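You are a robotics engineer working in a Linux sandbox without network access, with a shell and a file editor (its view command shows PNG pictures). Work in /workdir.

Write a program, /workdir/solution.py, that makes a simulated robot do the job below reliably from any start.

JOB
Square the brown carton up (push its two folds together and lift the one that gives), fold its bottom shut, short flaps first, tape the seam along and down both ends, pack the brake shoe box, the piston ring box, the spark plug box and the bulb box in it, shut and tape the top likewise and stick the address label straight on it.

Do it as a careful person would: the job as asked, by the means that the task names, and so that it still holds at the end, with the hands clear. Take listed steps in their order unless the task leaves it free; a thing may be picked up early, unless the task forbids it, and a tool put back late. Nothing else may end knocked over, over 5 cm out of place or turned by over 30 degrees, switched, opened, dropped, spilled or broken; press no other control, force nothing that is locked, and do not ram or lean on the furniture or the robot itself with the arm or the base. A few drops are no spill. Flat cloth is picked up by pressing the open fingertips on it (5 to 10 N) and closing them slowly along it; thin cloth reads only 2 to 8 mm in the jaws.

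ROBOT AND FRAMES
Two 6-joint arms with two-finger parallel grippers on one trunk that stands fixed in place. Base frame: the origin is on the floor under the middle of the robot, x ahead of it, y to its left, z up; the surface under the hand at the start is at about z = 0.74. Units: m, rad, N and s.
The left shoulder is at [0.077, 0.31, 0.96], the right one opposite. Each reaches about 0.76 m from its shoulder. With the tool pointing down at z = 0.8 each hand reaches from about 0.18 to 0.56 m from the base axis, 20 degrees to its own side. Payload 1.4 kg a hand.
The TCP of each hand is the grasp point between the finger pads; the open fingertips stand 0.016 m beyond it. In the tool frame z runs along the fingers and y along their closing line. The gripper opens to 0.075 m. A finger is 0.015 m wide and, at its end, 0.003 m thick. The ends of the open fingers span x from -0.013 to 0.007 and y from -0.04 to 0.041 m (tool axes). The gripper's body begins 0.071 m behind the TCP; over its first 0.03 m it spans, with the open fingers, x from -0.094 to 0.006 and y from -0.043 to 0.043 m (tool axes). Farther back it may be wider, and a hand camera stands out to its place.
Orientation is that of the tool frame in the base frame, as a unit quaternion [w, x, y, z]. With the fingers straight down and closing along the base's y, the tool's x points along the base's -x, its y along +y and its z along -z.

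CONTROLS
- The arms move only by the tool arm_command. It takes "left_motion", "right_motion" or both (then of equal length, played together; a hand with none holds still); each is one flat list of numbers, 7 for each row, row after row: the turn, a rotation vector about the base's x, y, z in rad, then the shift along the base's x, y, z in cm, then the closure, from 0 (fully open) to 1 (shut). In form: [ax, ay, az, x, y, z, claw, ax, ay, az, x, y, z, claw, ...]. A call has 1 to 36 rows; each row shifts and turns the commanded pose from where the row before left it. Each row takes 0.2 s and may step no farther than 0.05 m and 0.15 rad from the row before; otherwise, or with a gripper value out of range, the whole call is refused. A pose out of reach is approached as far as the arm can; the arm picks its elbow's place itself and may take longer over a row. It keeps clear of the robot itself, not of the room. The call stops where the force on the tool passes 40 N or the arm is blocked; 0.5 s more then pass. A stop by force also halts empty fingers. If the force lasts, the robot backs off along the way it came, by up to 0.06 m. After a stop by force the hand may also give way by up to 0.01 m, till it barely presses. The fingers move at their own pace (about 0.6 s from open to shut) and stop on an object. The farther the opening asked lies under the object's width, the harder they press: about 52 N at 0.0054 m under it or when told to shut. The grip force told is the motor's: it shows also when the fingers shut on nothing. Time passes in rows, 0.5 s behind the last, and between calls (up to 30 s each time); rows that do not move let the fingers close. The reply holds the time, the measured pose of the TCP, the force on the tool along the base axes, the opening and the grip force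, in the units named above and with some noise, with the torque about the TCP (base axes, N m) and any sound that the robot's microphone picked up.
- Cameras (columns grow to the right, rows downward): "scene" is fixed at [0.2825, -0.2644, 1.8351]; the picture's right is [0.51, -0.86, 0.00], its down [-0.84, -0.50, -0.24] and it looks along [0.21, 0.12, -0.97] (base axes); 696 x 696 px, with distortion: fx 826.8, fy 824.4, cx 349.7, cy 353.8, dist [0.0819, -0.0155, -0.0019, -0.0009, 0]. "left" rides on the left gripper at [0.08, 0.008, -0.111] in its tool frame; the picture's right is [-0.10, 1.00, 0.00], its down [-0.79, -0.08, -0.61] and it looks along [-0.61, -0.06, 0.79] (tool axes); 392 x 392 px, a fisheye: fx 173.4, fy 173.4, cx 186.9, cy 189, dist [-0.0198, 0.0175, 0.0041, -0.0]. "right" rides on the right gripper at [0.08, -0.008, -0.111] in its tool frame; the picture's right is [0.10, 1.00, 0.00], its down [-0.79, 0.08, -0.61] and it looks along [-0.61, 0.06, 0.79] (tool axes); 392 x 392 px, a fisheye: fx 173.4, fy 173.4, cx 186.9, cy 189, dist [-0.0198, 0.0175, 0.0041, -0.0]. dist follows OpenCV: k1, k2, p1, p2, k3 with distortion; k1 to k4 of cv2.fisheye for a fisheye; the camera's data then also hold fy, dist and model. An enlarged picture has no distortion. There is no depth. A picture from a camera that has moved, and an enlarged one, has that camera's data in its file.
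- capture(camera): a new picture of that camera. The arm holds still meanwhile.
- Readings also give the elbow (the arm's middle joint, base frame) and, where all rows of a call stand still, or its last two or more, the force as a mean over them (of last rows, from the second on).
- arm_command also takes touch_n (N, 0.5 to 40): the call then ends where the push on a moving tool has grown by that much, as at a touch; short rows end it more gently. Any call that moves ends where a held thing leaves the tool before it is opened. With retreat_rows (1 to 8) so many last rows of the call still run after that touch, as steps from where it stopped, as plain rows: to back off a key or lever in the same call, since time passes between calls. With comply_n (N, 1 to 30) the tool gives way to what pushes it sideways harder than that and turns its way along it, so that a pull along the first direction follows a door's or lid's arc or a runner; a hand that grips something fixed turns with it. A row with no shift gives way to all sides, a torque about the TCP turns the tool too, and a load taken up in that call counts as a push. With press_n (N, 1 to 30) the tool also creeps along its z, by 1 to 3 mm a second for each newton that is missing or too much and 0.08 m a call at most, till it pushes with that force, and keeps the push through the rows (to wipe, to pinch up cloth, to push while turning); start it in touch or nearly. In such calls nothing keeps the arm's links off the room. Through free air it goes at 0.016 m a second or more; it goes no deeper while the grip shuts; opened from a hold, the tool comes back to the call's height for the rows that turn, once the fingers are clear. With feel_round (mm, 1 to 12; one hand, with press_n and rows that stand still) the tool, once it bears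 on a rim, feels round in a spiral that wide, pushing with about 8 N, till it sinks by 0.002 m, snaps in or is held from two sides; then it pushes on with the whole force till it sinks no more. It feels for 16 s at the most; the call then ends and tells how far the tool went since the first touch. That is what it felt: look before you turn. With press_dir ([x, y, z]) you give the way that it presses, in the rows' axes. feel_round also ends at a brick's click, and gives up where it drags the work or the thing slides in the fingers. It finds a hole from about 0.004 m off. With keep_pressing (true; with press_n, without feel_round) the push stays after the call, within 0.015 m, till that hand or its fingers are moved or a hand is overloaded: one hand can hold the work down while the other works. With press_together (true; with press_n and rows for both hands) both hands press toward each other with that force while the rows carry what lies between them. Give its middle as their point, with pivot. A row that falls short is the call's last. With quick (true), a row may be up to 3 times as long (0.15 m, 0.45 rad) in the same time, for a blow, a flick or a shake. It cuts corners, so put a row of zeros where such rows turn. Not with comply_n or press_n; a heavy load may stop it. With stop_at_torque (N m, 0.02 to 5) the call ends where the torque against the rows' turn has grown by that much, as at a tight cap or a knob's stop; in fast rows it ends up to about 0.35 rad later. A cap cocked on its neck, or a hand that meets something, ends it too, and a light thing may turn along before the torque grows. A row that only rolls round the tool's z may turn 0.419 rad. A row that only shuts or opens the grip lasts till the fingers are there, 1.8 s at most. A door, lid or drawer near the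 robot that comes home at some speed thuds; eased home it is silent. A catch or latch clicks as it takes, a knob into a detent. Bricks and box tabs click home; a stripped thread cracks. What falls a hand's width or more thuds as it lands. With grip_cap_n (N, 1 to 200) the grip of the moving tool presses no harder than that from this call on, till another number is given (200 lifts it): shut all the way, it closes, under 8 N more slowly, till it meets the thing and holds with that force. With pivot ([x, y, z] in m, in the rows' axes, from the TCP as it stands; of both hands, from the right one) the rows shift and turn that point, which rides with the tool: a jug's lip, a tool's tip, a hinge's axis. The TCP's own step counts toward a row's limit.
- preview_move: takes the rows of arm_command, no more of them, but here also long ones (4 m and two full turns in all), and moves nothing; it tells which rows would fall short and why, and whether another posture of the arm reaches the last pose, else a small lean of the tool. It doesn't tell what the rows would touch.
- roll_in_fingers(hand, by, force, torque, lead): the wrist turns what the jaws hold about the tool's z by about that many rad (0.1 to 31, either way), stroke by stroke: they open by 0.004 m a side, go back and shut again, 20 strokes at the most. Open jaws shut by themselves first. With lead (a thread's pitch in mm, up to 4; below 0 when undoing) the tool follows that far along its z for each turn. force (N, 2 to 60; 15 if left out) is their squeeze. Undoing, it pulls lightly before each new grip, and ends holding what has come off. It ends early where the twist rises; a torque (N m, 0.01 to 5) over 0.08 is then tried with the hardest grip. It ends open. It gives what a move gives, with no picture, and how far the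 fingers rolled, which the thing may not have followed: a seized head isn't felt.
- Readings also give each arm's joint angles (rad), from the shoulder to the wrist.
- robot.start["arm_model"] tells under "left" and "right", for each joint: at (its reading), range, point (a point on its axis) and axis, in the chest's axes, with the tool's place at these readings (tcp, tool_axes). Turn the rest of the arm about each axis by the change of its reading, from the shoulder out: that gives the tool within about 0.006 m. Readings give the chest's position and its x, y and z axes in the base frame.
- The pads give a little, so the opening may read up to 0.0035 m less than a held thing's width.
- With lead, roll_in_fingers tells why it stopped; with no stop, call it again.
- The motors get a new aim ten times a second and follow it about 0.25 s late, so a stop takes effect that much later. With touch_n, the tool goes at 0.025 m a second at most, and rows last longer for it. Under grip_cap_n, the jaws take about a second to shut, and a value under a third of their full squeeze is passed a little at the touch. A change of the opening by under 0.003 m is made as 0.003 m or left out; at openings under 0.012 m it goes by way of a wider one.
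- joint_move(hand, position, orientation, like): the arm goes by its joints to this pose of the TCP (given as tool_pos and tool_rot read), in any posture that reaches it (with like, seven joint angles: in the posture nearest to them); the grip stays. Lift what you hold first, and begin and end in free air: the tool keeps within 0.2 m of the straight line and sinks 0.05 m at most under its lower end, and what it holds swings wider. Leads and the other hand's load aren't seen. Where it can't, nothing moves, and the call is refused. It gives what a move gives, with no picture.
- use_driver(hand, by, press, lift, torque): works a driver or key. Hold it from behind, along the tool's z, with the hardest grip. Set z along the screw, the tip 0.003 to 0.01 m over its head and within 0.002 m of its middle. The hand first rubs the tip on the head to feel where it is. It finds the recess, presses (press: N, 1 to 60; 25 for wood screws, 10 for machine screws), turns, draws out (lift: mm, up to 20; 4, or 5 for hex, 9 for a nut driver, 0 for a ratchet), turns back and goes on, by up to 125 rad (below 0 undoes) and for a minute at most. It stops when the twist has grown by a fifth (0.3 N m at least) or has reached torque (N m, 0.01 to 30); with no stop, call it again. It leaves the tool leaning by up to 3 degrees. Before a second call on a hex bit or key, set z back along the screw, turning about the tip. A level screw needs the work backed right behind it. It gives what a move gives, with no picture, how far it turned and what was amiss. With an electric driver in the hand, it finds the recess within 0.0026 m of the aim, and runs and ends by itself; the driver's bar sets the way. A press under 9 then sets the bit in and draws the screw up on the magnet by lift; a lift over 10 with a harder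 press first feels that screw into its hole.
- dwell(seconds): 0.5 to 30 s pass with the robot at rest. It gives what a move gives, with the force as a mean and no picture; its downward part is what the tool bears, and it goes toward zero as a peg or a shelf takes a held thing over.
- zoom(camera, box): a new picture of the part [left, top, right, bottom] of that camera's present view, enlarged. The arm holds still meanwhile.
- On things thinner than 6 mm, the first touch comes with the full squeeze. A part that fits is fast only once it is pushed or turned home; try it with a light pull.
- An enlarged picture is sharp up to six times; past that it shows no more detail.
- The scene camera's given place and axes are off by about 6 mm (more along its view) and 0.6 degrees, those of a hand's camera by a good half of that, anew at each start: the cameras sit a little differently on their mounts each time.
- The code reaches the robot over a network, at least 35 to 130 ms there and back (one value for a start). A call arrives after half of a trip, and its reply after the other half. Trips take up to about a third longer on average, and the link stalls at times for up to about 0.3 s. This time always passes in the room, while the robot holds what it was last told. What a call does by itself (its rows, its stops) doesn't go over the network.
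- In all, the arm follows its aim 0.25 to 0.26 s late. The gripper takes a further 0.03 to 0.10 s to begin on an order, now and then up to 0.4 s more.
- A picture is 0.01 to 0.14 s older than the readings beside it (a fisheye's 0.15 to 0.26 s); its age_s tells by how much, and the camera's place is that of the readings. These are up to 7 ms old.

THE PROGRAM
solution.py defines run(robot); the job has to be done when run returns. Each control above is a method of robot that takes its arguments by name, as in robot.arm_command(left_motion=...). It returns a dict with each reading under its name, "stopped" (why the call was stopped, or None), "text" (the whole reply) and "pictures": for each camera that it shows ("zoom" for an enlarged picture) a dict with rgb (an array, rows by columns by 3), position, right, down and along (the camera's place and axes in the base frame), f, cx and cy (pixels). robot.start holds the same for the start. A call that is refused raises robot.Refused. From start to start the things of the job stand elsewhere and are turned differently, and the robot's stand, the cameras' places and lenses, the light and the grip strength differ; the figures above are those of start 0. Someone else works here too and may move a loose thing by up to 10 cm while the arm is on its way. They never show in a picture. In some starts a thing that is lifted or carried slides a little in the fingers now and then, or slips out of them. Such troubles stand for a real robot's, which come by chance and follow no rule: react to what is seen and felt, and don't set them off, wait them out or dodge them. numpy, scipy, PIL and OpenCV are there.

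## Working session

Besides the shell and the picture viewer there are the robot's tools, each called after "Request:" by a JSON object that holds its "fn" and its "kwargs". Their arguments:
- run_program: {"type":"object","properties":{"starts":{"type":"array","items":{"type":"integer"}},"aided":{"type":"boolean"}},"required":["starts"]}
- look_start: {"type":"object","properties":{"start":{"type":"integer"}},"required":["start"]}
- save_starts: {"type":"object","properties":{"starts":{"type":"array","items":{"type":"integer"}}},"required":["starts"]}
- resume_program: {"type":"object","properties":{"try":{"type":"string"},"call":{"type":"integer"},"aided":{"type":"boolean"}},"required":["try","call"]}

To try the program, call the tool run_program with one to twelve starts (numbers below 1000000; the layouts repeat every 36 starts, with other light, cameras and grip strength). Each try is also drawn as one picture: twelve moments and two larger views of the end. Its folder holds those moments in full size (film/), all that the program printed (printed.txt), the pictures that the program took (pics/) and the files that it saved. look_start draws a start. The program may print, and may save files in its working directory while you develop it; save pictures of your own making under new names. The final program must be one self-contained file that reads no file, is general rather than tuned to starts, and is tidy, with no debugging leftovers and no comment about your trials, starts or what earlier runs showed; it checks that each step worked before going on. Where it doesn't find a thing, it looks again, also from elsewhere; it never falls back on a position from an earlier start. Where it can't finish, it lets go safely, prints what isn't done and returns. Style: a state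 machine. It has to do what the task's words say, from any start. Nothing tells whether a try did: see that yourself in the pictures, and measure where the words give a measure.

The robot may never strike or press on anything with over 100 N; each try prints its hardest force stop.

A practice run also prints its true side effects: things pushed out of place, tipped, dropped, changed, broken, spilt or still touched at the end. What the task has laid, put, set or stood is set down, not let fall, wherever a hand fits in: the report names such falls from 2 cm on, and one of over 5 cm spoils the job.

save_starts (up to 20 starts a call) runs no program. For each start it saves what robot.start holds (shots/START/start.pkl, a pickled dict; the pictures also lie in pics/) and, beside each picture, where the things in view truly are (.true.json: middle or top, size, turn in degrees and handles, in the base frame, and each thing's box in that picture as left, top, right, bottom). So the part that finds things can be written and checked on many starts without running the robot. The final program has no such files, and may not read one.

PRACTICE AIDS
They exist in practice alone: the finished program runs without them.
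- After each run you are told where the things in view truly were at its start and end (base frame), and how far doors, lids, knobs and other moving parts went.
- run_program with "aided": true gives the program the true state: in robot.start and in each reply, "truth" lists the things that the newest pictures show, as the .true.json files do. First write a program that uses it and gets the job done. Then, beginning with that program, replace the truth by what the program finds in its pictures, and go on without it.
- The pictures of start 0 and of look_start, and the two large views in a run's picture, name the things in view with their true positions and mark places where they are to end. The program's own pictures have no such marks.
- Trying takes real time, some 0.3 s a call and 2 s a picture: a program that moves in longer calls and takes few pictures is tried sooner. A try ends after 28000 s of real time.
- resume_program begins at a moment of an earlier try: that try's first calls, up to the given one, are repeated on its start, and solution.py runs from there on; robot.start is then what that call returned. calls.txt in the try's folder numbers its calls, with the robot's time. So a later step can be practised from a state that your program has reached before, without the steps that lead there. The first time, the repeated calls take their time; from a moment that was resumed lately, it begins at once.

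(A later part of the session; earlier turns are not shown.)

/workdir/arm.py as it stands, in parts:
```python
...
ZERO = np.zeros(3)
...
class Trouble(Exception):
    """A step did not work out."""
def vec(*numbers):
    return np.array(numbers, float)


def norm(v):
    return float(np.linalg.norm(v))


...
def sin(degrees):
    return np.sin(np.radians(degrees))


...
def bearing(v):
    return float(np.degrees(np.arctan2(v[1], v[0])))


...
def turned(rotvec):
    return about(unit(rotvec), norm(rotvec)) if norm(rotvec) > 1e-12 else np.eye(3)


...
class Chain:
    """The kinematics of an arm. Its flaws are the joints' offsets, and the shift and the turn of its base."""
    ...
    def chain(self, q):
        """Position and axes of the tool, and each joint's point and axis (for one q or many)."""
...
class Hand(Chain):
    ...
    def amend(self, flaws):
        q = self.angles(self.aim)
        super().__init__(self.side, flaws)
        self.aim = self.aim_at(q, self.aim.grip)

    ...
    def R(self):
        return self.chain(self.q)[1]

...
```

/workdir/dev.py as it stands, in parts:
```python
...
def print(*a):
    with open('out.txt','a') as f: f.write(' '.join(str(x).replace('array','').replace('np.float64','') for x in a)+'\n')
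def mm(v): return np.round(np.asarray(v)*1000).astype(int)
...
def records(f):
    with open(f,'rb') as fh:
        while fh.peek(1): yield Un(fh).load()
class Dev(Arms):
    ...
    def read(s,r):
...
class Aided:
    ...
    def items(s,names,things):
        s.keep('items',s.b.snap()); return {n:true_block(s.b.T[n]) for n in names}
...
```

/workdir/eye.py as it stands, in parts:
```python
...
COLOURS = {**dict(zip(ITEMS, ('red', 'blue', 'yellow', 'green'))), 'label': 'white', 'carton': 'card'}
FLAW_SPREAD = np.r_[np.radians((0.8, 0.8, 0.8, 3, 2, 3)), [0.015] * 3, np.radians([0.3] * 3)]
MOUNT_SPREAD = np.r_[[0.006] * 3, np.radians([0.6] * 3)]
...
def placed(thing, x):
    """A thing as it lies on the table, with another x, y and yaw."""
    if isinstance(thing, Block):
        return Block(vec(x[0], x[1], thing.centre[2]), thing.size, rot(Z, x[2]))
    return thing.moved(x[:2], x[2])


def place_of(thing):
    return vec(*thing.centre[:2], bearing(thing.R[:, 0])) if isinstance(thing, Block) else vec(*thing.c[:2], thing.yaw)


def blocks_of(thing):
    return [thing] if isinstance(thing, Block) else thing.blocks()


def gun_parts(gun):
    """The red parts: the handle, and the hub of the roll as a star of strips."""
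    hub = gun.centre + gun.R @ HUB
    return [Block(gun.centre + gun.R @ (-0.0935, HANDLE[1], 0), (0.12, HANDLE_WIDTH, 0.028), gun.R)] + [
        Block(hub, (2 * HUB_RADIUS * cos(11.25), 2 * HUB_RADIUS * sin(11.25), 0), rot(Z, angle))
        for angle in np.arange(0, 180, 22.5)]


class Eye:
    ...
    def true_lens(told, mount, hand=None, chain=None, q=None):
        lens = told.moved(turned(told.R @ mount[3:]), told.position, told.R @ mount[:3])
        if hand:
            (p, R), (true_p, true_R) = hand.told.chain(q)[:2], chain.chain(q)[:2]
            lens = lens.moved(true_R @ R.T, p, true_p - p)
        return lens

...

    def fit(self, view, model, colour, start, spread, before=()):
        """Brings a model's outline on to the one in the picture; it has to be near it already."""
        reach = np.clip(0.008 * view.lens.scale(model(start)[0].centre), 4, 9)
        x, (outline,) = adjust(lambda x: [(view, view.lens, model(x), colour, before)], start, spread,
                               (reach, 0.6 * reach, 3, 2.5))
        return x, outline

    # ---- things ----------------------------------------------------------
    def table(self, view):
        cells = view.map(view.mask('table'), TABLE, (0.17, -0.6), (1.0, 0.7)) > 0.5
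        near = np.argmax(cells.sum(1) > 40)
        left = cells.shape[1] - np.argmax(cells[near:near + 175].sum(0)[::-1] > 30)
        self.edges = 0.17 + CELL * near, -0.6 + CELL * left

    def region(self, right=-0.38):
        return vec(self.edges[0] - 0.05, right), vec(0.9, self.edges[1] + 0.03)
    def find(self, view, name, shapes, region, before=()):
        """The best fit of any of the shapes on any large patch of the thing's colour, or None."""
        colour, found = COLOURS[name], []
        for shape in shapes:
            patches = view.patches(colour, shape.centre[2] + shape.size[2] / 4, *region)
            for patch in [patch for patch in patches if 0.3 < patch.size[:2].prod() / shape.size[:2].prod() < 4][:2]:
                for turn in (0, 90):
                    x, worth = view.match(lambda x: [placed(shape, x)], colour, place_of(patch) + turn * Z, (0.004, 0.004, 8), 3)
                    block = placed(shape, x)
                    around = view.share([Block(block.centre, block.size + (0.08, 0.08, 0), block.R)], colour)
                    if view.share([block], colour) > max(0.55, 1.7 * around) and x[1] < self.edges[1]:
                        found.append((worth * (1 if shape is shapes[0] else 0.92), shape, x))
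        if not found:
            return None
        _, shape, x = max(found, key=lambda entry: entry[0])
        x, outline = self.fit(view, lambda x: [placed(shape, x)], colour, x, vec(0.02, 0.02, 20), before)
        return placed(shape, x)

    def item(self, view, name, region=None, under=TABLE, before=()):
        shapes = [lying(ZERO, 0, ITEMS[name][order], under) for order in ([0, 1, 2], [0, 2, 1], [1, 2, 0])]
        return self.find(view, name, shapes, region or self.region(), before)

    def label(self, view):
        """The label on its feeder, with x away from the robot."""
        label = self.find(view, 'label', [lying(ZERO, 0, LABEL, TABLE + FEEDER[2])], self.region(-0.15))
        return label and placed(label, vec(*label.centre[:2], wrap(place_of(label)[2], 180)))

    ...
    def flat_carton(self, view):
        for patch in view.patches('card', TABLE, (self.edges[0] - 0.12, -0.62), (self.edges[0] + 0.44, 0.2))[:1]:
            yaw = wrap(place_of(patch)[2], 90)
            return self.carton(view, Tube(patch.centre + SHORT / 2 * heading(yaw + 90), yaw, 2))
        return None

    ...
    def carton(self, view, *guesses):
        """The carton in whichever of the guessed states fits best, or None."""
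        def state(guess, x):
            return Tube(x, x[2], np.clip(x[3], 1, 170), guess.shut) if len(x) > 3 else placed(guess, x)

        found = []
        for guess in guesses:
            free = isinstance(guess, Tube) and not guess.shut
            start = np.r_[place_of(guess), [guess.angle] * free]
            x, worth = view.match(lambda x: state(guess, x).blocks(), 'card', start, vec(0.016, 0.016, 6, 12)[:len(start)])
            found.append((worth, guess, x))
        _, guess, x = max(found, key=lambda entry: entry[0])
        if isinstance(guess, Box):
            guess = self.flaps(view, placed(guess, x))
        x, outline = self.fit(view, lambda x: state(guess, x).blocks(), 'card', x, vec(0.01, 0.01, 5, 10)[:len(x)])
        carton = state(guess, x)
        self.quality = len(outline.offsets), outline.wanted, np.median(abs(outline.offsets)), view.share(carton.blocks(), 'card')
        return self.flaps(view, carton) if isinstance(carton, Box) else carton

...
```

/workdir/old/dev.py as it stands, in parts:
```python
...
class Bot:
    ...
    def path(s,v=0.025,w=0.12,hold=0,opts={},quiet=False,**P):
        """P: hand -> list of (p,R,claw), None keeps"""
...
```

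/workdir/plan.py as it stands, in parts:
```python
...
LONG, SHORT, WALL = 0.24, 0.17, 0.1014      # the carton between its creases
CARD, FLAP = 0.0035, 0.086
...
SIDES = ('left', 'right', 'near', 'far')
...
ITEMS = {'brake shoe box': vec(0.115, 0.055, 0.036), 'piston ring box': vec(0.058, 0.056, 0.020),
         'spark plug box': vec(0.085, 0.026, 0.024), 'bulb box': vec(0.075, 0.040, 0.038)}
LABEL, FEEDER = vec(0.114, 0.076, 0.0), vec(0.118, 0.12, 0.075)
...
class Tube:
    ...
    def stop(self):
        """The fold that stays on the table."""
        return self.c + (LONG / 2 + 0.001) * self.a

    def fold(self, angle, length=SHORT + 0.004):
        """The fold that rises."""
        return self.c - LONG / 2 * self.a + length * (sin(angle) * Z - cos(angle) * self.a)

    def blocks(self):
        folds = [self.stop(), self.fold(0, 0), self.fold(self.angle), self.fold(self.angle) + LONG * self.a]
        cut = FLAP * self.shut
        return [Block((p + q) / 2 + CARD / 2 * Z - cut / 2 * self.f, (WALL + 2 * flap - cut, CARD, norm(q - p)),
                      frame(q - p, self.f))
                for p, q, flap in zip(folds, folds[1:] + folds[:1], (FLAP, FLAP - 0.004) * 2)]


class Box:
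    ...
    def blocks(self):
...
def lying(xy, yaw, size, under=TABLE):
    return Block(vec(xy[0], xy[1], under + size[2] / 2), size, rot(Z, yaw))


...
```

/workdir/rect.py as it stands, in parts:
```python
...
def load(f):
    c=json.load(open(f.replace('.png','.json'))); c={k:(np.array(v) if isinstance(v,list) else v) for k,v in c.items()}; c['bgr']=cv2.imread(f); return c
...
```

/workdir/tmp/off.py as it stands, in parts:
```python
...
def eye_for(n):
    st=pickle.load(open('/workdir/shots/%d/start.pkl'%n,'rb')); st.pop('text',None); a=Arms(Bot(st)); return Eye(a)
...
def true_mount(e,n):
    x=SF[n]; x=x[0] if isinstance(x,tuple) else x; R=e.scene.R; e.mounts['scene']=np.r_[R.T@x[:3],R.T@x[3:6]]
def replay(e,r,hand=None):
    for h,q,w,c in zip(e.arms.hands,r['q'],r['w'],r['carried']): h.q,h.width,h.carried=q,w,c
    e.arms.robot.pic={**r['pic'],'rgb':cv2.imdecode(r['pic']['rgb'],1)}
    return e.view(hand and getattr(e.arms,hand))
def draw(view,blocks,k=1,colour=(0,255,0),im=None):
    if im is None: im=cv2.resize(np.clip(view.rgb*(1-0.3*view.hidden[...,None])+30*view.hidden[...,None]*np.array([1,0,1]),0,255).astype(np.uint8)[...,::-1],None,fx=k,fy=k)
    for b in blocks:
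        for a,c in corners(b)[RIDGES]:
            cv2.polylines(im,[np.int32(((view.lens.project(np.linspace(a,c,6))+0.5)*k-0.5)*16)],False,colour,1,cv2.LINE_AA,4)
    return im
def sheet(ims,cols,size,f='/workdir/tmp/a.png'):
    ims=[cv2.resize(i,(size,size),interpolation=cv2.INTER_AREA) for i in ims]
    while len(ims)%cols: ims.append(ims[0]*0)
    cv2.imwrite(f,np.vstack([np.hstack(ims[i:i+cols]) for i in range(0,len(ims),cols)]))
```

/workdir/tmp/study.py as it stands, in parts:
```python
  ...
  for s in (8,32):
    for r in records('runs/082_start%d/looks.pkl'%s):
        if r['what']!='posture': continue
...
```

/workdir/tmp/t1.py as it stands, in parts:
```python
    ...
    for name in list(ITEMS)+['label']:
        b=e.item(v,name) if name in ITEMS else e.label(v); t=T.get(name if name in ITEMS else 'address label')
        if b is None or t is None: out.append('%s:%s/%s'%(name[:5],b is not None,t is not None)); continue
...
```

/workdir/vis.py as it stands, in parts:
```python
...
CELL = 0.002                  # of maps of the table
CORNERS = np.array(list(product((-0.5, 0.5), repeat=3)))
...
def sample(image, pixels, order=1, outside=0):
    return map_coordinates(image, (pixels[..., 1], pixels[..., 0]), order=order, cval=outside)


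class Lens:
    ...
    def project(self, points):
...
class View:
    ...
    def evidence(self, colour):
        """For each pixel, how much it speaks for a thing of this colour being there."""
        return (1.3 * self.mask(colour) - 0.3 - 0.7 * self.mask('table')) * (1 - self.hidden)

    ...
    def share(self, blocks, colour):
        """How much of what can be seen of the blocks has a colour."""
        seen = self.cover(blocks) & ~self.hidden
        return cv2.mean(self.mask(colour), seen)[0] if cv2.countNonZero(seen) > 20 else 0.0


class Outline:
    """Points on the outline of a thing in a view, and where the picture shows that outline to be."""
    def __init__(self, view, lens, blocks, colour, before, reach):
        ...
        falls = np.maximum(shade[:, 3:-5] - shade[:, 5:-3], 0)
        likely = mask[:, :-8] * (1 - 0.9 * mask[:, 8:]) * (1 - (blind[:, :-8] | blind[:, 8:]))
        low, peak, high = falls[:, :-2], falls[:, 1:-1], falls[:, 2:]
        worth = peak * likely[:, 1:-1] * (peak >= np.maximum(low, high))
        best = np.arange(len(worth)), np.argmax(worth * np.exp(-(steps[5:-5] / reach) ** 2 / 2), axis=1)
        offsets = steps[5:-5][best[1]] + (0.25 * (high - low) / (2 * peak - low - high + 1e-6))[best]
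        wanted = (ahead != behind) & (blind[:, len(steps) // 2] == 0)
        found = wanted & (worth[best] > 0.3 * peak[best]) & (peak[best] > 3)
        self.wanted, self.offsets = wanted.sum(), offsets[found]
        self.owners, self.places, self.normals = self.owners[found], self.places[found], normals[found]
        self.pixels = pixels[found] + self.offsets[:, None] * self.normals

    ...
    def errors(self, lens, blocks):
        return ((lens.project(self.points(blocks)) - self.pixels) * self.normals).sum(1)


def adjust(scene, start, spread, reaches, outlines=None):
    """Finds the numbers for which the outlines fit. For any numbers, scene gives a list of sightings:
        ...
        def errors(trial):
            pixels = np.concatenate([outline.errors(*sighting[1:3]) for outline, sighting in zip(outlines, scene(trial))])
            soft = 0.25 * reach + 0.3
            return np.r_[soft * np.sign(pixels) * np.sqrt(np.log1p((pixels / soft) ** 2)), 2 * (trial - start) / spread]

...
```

View /workdir/tmp/a.png

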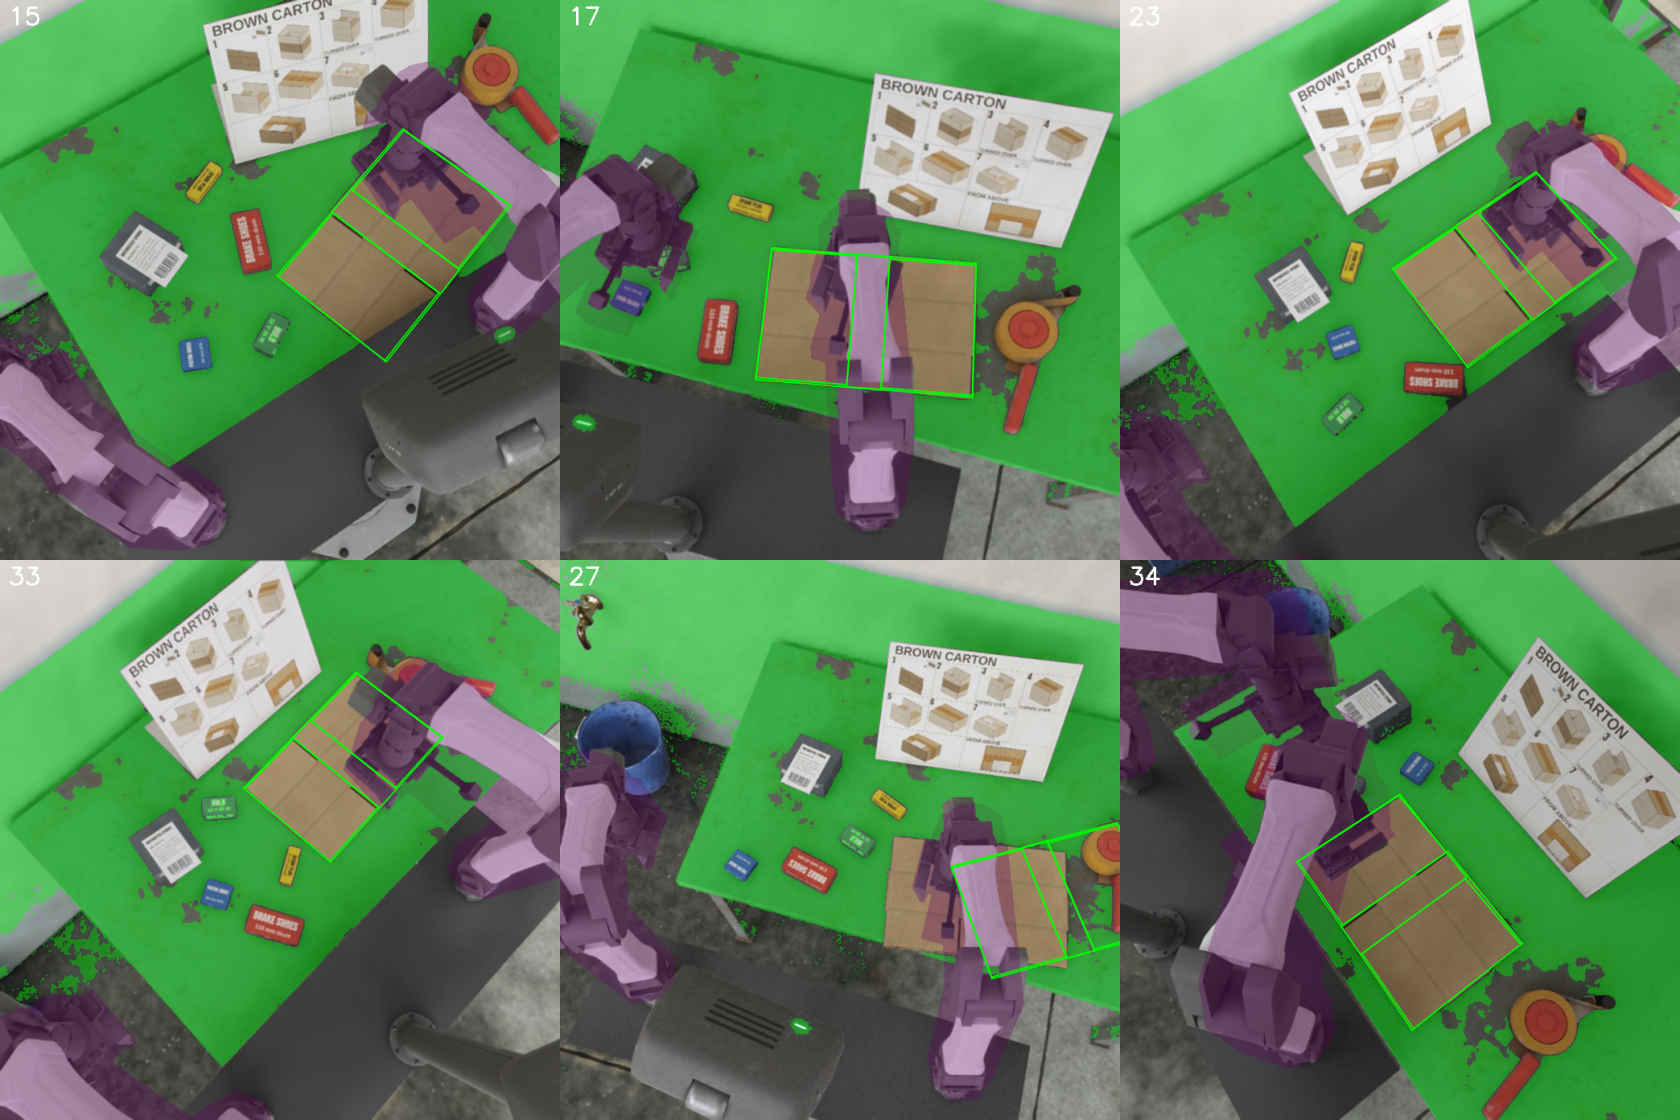

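```bash
cd /workdir; python3 - <<'P'
s=open('plan.py').read()
s=s.replace("folds = [self.stop(), self.fold(0, 0), self.fold(self.angle), self.fold(self.angle) + LONG * self.a]",
"rising = self.fold(self.angle, SHORT + CARD * sin(self.angle))\n        folds = [self.stop(), self.fold(0, 0), rising, rising + LONG * self.a]")
open('plan.py','w').write(s)
P
cd tmp; cat > t2.py <<'P'
from off import *
e=eye_for(20); true_mount(e,20); ims={}
for d in sorted(glob.glob('/workdir/runs/0[5-7]*_start20')):
    if not os.path.exists(d+'/looks.pkl') or d[14:17] in('064','076'): continue
    for r in records(d+'/looks.pkl'):
        if r['what'] not in('carton','moved'): continue
        t0=time.time(); v=replay(e,r); g,t=r['guess'],r['true']; c=e.carton(v,g)
        print(r['n'],r['state'][:5],type(g).__name__[0],'g',mm(g.c-t.c)[:2],'%.0f'%(g.yaw-t.yaw),'e',mm(c.c-t.c)[:2],'%.1f'%(c.yaw-t.yaw),
          '%.0f/%.0f'%(c.angle,t.angle) if isinstance(c,Tube) else ' '.join('%.0f/%.0f'%(c.angle[k],t.angle[k]) for k in SIDES if g.angle[k]<90),'%d/%d %.1f %.2f'%e.quality)
        im=draw(v,t.blocks(),colour=(0,0,255)); ims[r['n']]=draw(v,c.blocks(),im=im)
pickle.dump(ims,open('ims.pkl','wb'))
P
python3 t2.py 2>&1 | sed 's/array//g;s/np.int64//g;s/  */ /g;s/[()]//g'
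```

```text
36 squar T g [0 0] 0 e [ 1 -1] 0.3 3/2 176/211 0.5 0.99
39 squar T g [0 0] -0 e [0 2] 0.2 5/2 140/158 0.2 0.99
42 squar T g [0 0] -0 e [ 1 -5] 0.2 2/0 169/216 0.5 0.99
45 squar T g [0 0] -0 e [1 1] 0.2 4/0 163/186 0.6 0.99
61 squar T g [ 1 -22] 0 e [ 2 -2] 0.3 77/76 156/177 0.9 1.00
68 squar T g [0 0] -0 e [ 2 -1] 0.3 92/93 177/178 0.8 0.99
71 stand T g [12 0] 0 e [-7 -2] -1.8 85/88 93/175 0.8 0.98
78 stand B g [9 9] 3 e [ 4 -2] 1.1 2/-0 -2/0 4/1 2/1 135/316 0.9 0.90
81 short B g [0 0] 0 e [ 1 -1] -0.6 2/-0 -2/0 6/1 0/1 154/256 1.1 0.88
95 short B g [0 2] -0 e [-2 -4] -1.3 70/78 70/71 8/1 -4/1 210/306 1.0 0.97
98 long_ B g [0 0] 0 e [-2 -4] -1.1 76/78 72/71 8/1 6/1 128/225 1.3 0.97
98 long_ B g [0 0] 0 e [-1 -3] -0.5 90/78 72/71 6/1 6/1 146/199 1.1 0.97
119 long_ B g [13 -1] 2 e [ 2 -3] 0.1 80/97 0.6 0.91
140 tape B g [-1 0] 0 e [ 1 -2] 0.3 76/89 69/88 0.4 0.91
156 tape B g [-3 2] -1 e [ 2 -3] 0.2 76/90 139/186 0.7 0.98
159 turn B g [0 0] 0 e [ 2 -4] 0.2 90/105 0.4 0.97
166 turn B g [-1 3] 5 e [ 4 -1] 0.2 122/172 0.6 0.96
170 turn B g [-1 3] 5 e [ 4 -1] 0.3 89/105 0.9 0.98
177 turn B g [4 5] -2 e [ 1 -2] 0.2 133/184 0.9 0.99
180 turn B g [0 0] 0 e [-1 1] 0.7 20/90 -15/90 78/90 69/95 0.6 0.92
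187 turn B g [-10 2] -4 e [ 2 -1] 0.4 21/90 -20/90 70/90 95/146 0.5 0.96
189 tape B g [0 0] -0 e [1 1] 0.2 87/90 20/90 78/90 58/81 0.5 0.90
198 tape B g [0 0] 0 e [ 2 -1] 0.3 80/90 21/90 78/90 77/109 0.5 0.91
214 tape B g [0 0] 0 e [ 2 -4] 0.4 150/185 0.7 0.99
217 tip B g [0 0] -0 e [ 2 -4] 0.4 78/90 135/166 0.8 0.98
225 tip T g [-7 7] -3 e [0 1] 0.3 90/88 113/164 0.5 0.98
228 right T g [0 0] 0 e [-2 9] 0.1 88/88 95/171 0.7 0.96
235 right B g [-3 -8] -0 e [1 2] -1.2 2/-0 -2/1 6/1 2/2 117/318 1.1 0.91
236 tape B g [0 0] -0 e [ 2 -4] 0.4 149/184 0.7 0.99
239 tip B g [0 0] 0 e [ 2 -3] 0.2 9/90 152/222 0.6 0.98
247 tip T g [-7 3] -2 e [2 2] -0.6 90/88 107/154 1.0 0.98
250 right T g [0 0] -0 e [-1 8] 0.1 88/88 94/169 0.5 0.96
257 right B g [-2 -9] 1 e [3 1] 1.0 3/0 -2/1 4/1 2/1 152/308 0.5 0.93
258 pack B g [0 0] 0 e [3 0] 1.1 3/0 -2/1 4/1 2/1 153/307 0.5 0.94
274 pack B g [7 7] 4 e [ 2 -1] 1.3 3/0 0/1 6/-1 2/1 162/331 1.2 0.90
290 pack B g [-12 -2] 2 e [2 0] 0.8 3/0 -2/1 3/-1 0/-1 155/293 0.9 0.92
306 pack B g [0 0] 0 e [2 0] 1.0 3/0 0/1 3/-1 0/-1 156/297 1.1 0.92
323 short B g [-2 -1] 1 e [2 0] 1.2 3/0 -2/1 3/-1 -2/-1 135/297 1.1 0.80
336 short B g [-2 0] 1 e [ 1 -2] 0.2 64/68 63/62 3/-1 -2/-1 120/290 0.9 0.89
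339 long_ B g [0 0] -0 e [ 1 -2] -0.2 68/68 58/62 0/-1 -2/-1 116/185 1.0 0.97
360 long_ B g [ 0 -2] 0 e [ 1 -2] 0.3 99/114 0.4 0.90
368 tape B g [0 0] 0 e [ 1 -2] 0.3 74/89 99/115 0.4 0.90
403 tape B g [-1 0] 0 e [4 0] 2.3 -2/90 120/210 0.8 0.95
406 turn B g [0 0] -0 e [0 1] 0.1 66/78 0.2 0.90
413 turn B g [2 8] 0 e [-1 -3] 0.1 119/139 0.5 0.98
416 turn B g [0 0] -0 e [-1 -3] 0.4 3/90 12/90 79/99 0.4 0.97
423 turn B g [8 9] -4 e [ 0 -1] 0.5 20/90 -12/90 120/178 0.3 0.97
426 turn B g [0 0] -0 e [0 0] 0.4 18/90 -10/90 78/112 0.4 0.88
433 turn B g [-2 7] -4 e [ 1 -1] 0.3 18/90 -10/90 100/155 0.4 0.97
435 tape B g [0 0] -0 e [0 1] 0.2 76/90 16/90 93/124 0.4 0.93
444 tape B g [0 0] 0 e [0 1] 0.3 88/90 16/90 114/140 0.9 0.93
479 tape B g [0 0] -0 e [ 2 -3] 0.4 123/173 0.4 0.98
```

```bash
cd /workdir/tmp; cat > t.py <<'P'
from off import *
ims=pickle.load(open('ims.pkl','rb')); print(ims[68].shape)
sheet([ims[n][120:-120,120:-120] for n in (71,78,95,156,228,336)],3,640)
P
python3 t.py
```

```text
(696, 696, 3)
```

View /workdir/tmp/a.png

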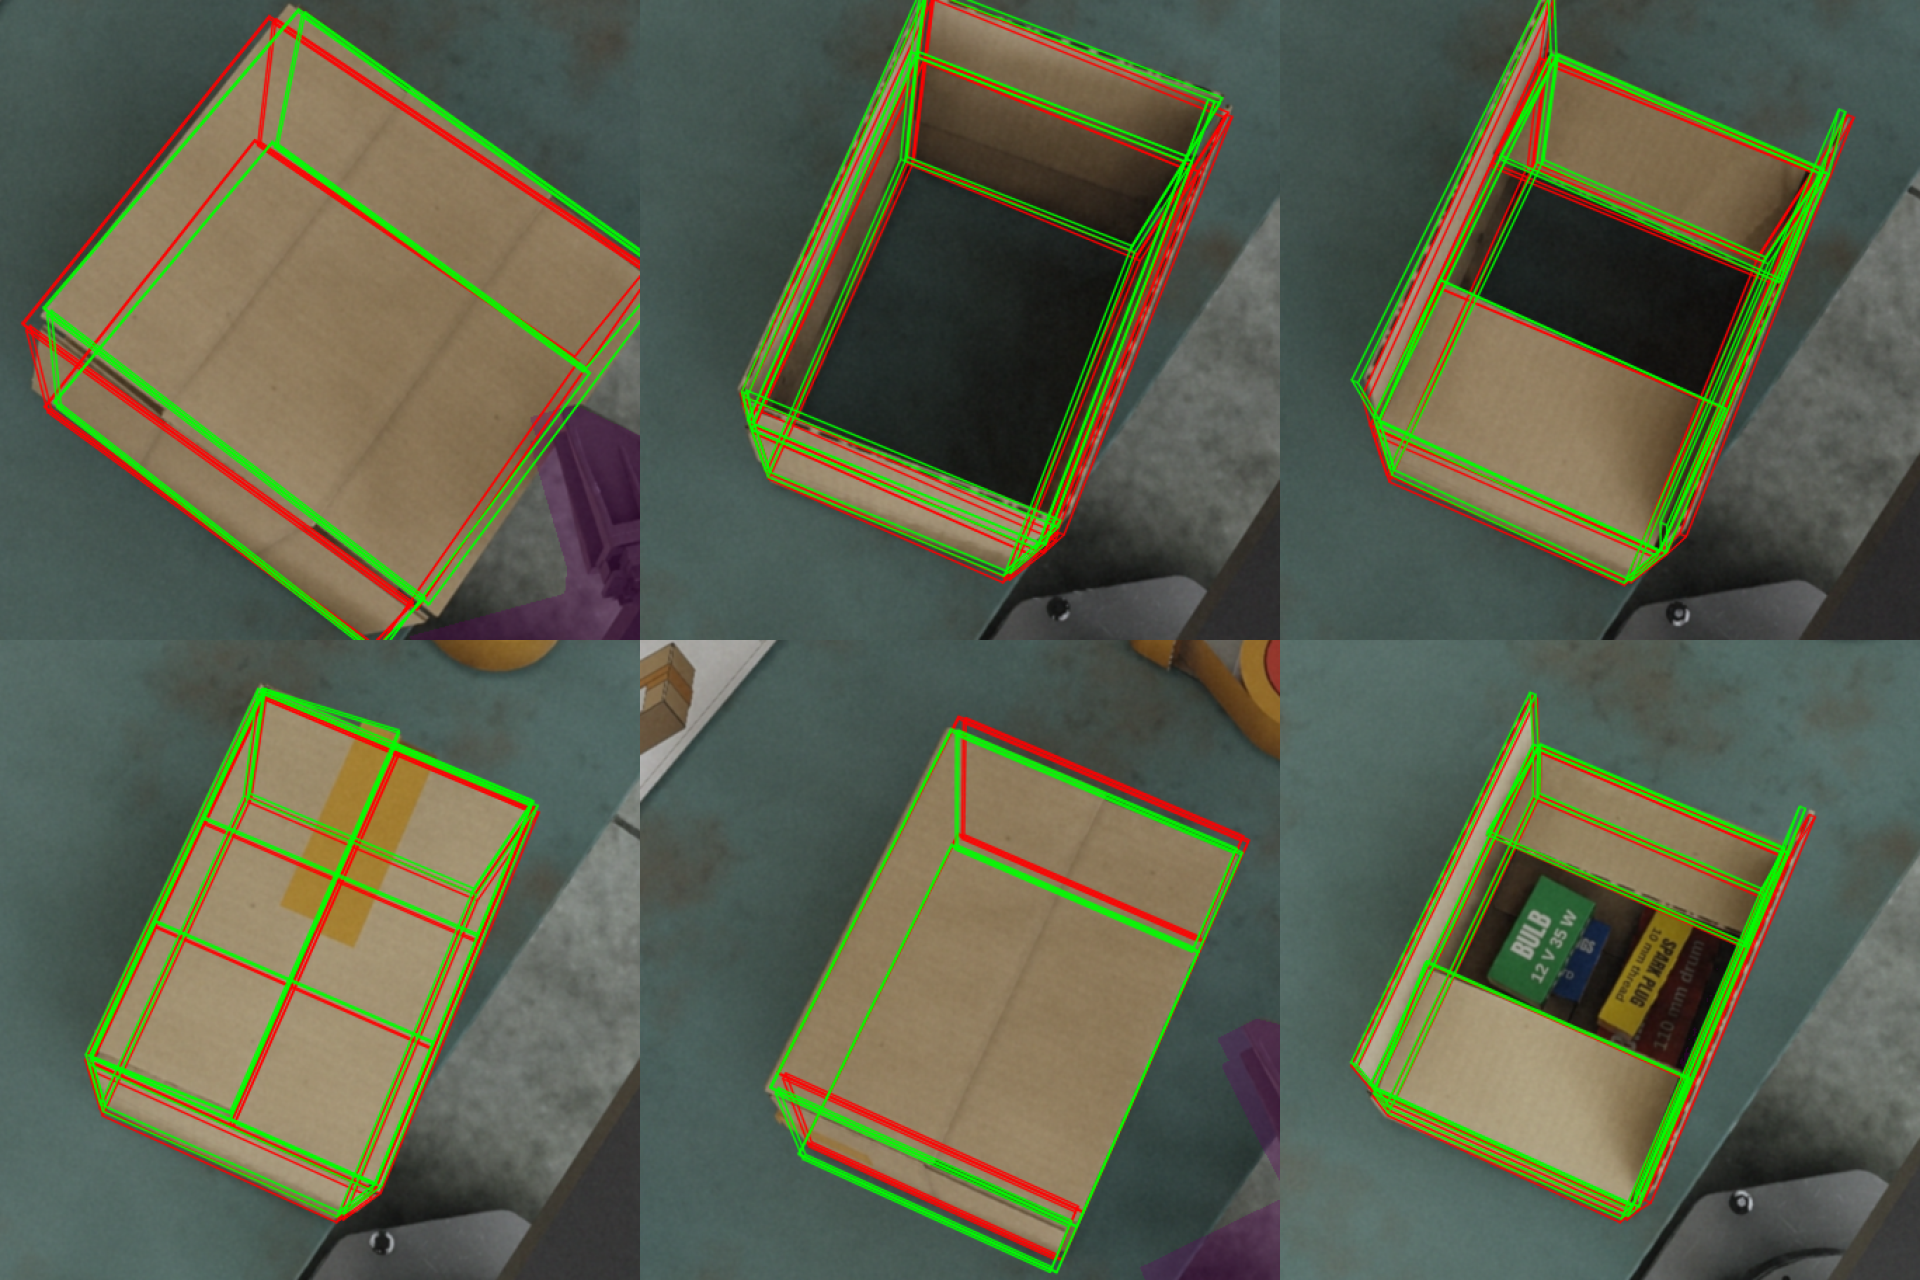

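```bash
cd /workdir; python3 - <<'P'
s=open('vis.py').read()
s=s.replace('''        self.wanted, self.offsets = wanted.sum(), offsets[found]
''','''        self.offsets = offsets[found]
        self.met = (abs(self.offsets) < 2).sum() / (wanted.sum() + 3)     # the share of it that is where it should be
''')
open('vis.py','w').write(s)
s=open('eye.py').read()
s=s.replace('''        self.edges = 0.17 + CELL * near, -0.6 + CELL * left
''','''        self.edges = max(0.2, 0.17 + CELL * near), -0.6 + CELL * left
        return self.edges
''')
s=s.replace('''        x, outline = self.fit(view, lambda x: [placed(shape, x)], colour, x, vec(0.02, 0.02, 20), before)
        return placed(shape, x)
''','''        x, outline = self.fit(view, lambda x: [placed(shape, x)], colour, x, vec(0.02, 0.02, 20), before)
        return placed(shape, x) if outline.met > 0.55 else None
''')
s=s.replace('''        self.quality = len(outline.offsets), outline.wanted, np.median(abs(outline.offsets)), view.share(carton.blocks(), 'card')
''','''        self.quality = outline.met, view.share(carton.blocks(), 'card')
        if outline.met < 0.2 or view.share(carton.blocks(), 'card') < 0.55:
            return None
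''')
s=s.replace('''    # ---- things -----''','''    # ---- the cameras' true places ------------------------------------------
    @staticmethod
    def sightings(view, lens, things, before):
        return [(view, lens, blocks_of(thing), COLOURS[name], before[name]) for name, thing in things.items()]

    def align(self, view, things, before):
        """The outlines of known things in a picture of a hand that may be some degrees off."""
        _, hand, q = view.taken
        pivot, marks = hand.chain(q)[0], []
        for name, thing in things.items():
            inside = [block.centre + (k * CORNERS * block.size) @ block.R.T for block in blocks_of(thing)
                      for k in ((0.9, 0.6) if name == 'carton' else (0.5,))]
            marks.append((cv2.GaussianBlur(view.evidence(COLOURS[name]), (0, 0), 2), np.vstack(inside)))

        def lens(x):
            return view.lens.moved(turned(x[3:]), pivot, x[:3])

        def worth(x):
            return sum(sample(image, lens(x).project(points)).mean() for image, points in marks) - 12 * x @ x

        start = max((np.r_[ZERO, turn] for turn in product(np.radians(np.arange(-9, 10, 2.25)), repeat=3)), key=worth)
        return adjust(lambda x: self.sightings(view, lens(x), things, before), start, np.repeat((0.02, 0.1), 3), (10, 7, 4, 2.5))[1]

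    def calibrate(self, views, things):
        """Fits the flaws of the arms, the mounts of the cameras and the things' places to all the pictures at once."""
        def in_front(view):
            solids = [things[name] for name in ITEMS if name in things] + [feeder(things[name]) for name in things if name == 'label']
            return {name: [solid for solid in solids if name == 'carton' or name != 'label'
                           and norm(solid.centre - view.lens.position) < norm(thing.centre - view.lens.position)]
                    for name, thing in things.items()}

        used, outlines = [], []
        for view in views:
            before = in_front(view)
            found = (self.align(view, things, before) if view.taken[1]
                     else [Outline(*sighting, 3) for sighting in self.sightings(view, view.lens, things, before)])
            if sum(outline.met > 0.5 and len(outline.offsets) > 6 for outline in found) >= 2:
                used, outlines = used + [(view, before)], outlines + found
        if min(sum(view.taken[1] is hand for view, _ in used) for hand in self.arms.hands) < 5:
            raise Trouble('the hands see too little to find their true places')

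        def split(x):
            return dict(zip(self.mounts, x[:18].reshape(3, 6))), dict(zip(self.arms.hands, x[18:42].reshape(2, 12)))

        def scene(x):
            (mounts, flaws), sightings = split(x), []
            chains = {hand: Chain(hand.side, flaws[hand]) for hand in flaws}
            moved = {name: placed(things[name], place) for name, place in zip(things, x[42:].reshape(-1, 3))}
            for view, before in used:
                told, hand, q = view.taken
                lens = self.true_lens(told, mounts[hand.name if hand else 'scene'], hand, chains.get(hand), q)
                sightings += self.sightings(view, lens, moved, before)
            return sightings

        start = np.r_[np.zeros(42), np.ravel([place_of(thing) for thing in things.values()])]
        spread = np.r_[MOUNT_SPREAD, np.tile(0.55 * MOUNT_SPREAD, 2), np.tile(FLAW_SPREAD, 2), np.tile((0.05, 0.05, 10), len(things))]
        x, _ = adjust(scene, start, spread, (40, 8, 2), outlines)
        self.mounts, flaws = split(x)
        for hand in flaws:
            hand.amend(flaws[hand])
        self.report = x, [np.concatenate([o.errors(*s[1:3]) for o, s in zip(outlines, scene(x)) if s[0] is view]) for view, _ in used]

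    # ---- things -----''')
s=s.replace('''def gun_parts(gun):''','''def feeder(label):
    return lying(label.centre + 0.026 * label.R[:, 0], bearing(label.R[:, 0]), FEEDER)


def gun_parts(gun):''')
open('eye.py','w').write(s)
P
cd tmp; cat > t3.py <<'P'
from off import *
for n in (8,32):
    e=eye_for(n); rs=list(records('/workdir/runs/082_start%d/looks.pkl'%n)); v=replay(e,rs[0]); e.table(v); t0=time.time()
    th={k:e.item(v,k) for k in ITEMS}; th.update(label=e.label(v),carton=e.flat_carton(v)); T=rs[0]['T']
    def errs(th): return ' '.join('%s'%(mm(th[k].centre-T[k if k in T else 'address label']['centre'])[:2]) for k in th if k!='carton')
    print(errs(th),th['carton'].angle)
    views=[v]+[replay(e,r,r['hand']) for r in rs if r.get('tag')=='still']
    e.calibrate(views,th); x,res=e.report
    print('%.0fs'%(time.time()-t0),[('%d:%.2f'%(len(r),np.median(abs(r)))) for r in res])
    for k in range(3): print('mount',mm(x[6*k:6*k+3]),np.round(np.degrees(x[6*k+3:6*k+6]),2))
    m=e.mounts; true_mount(e,n); print('true ',mm(e.mounts['scene'][:3]),np.round(np.degrees(e.mounts['scene'][3:]),2))
    for k in range(2): f=x[18+12*k:30+12*k]; print(np.round(np.degrees(f[:6]),1),mm(f[6:9]),np.round(np.degrees(f[9:]),2))
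    print(errs({k:placed(th[k],p) for k,p in zip(th,x[42:].reshape(-1,3))}))
P
sed -i 's/    return e.view(hand and getattr(e.arms,hand))/    return e.view(hand and getattr(e.arms,hand))/' off.py; python3 t3.py 2>&1 | sed 's/array//g;s/np.int64//g;s/  */ /g;s/[()]//g'
```

```text
[-4 -4] [-4 -4] [-5 -3] [-4 -2] [-6 -4] 1.0
21s ['384:0.51', '237:0.43', '277:0.48', '155:0.60', '230:0.41', '290:0.41', '338:0.31', '213:0.43', '235:0.54', '273:0.31', '167:0.31', '278:0.41', '304:0.46', '178:0.86', '166:0.65', '194:0.50', '230:0.55', '201:0.45', '190:0.40']
mount [-1 -3 -6] [0.06 0.05 0.29]
mount [ 1 -3 -2] [0.09 0.3 0.26]
mount [2 1 1] [-0.05 0.25 0.11]
true [-11 -5 -11] [-0.03 0.38 0.06]
[ 0.1 0.5 -0.1 -4.6 1.1 -4.5] [-18 -8 6] [ 0.47 -0.24 -0.01]
[ 0.2 -0.1 0.4 2.4 1.7 -2.7] [ 9 0 -3] [0.34 0.36 0.03]
[ 1 -2] [ 2 -3] [ 0 -3] [ 1 -3] [ 1 -3]
[15 0] [14 1] [16 -1] [15 0] [14 2] 1.0
17s ['427:0.41', '290:0.38', '328:0.27', '186:0.28', '249:0.48', '203:0.30', '252:0.33', '190:0.39', '328:0.30', '207:0.37', '331:0.47', '341:0.43', '293:0.31', '310:0.43', '226:0.39', '156:0.35', '183:0.41', '173:0.52', '154:0.42']
mount [-1 -1 -5] [-0.5 0.33 0.35]
mount [ 1 3 -1] [-0.3 0.19 0.11]
mount [ 2 1 -11] [-0.01 0.25 0.13]
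true [ 7 -8 -7] [-1.03 -0.12 0.29]
[-0.5 0.4 -0. -2.5 -0.8 1.7] [-6 -1 3] [ 0.64 -0.17 0.07]
[ 0. 0.3 0.2 1.4 -0.5 -1.4] [14 -3 -3] [0.24 0.07 0. ]
[ 5 -1] [ 5 -1] [ 5 -2] [ 4 -2] [ 5 -2]
```

```bash
cd /workdir/tmp; cat > t.py <<'P'
from off import *
M={(8,'left'):(1,-3,-2,.09,.3,.26),(8,'right'):(2,1,1,-.05,.25,.11),(32,'left'):(1,3,-1,-.3,.19,.11),(32,'right'):(2,1,-11,-.01,.25,.13)}
ims=[]
for (n,hn),m in M.items():
    e=eye_for(n); h=getattr(e.arms,hn); v=e.view(h); p,R=h.chain(h.q)[:2]; rgb=e.arms.robot.start['pictures'][hn]['rgb']
    k=5; im=cv2.resize(np.clip(rgb*2.2,0,255).astype(np.uint8)[...,::-1],None,fx=k,fy=k,interpolation=cv2.INTER_CUBIC)
    l2=e.true_lens(v.lens,np.r_[np.array(m[:3])/1000,np.radians(m[3:])])
    for l,c in ((v.lens,(0,0,255)),(l2,(0,255,255))):
        for s in (1,-1):
            for q in ((0.0,0.0375,0.016),(0.007,0.0375,-0.0),(0.005,0.0375,-0.071)):
                cv2.circle(im,tuple(np.int32((l.project(p+R@(vec(*q)*(1,s,1)))+0.5)*k)),3,c,-1)
    ims.append(im[140*k:290*k,95*k:295*k]); print(mm(R.T@(v.lens.position-p)),v.lens.focal)
cv2.imwrite('a.png',np.vstack([np.hstack(ims[:2]),np.hstack(ims[2:])]))
P
python3 t.py
```

```text
[  81    7 -110] [173.4 173.4]
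[  81   -8 -110] [173.4 173.4]
[  80    7 -110] [173.4 173.4]
[  81   -8 -110] [173.4 173.4]
```

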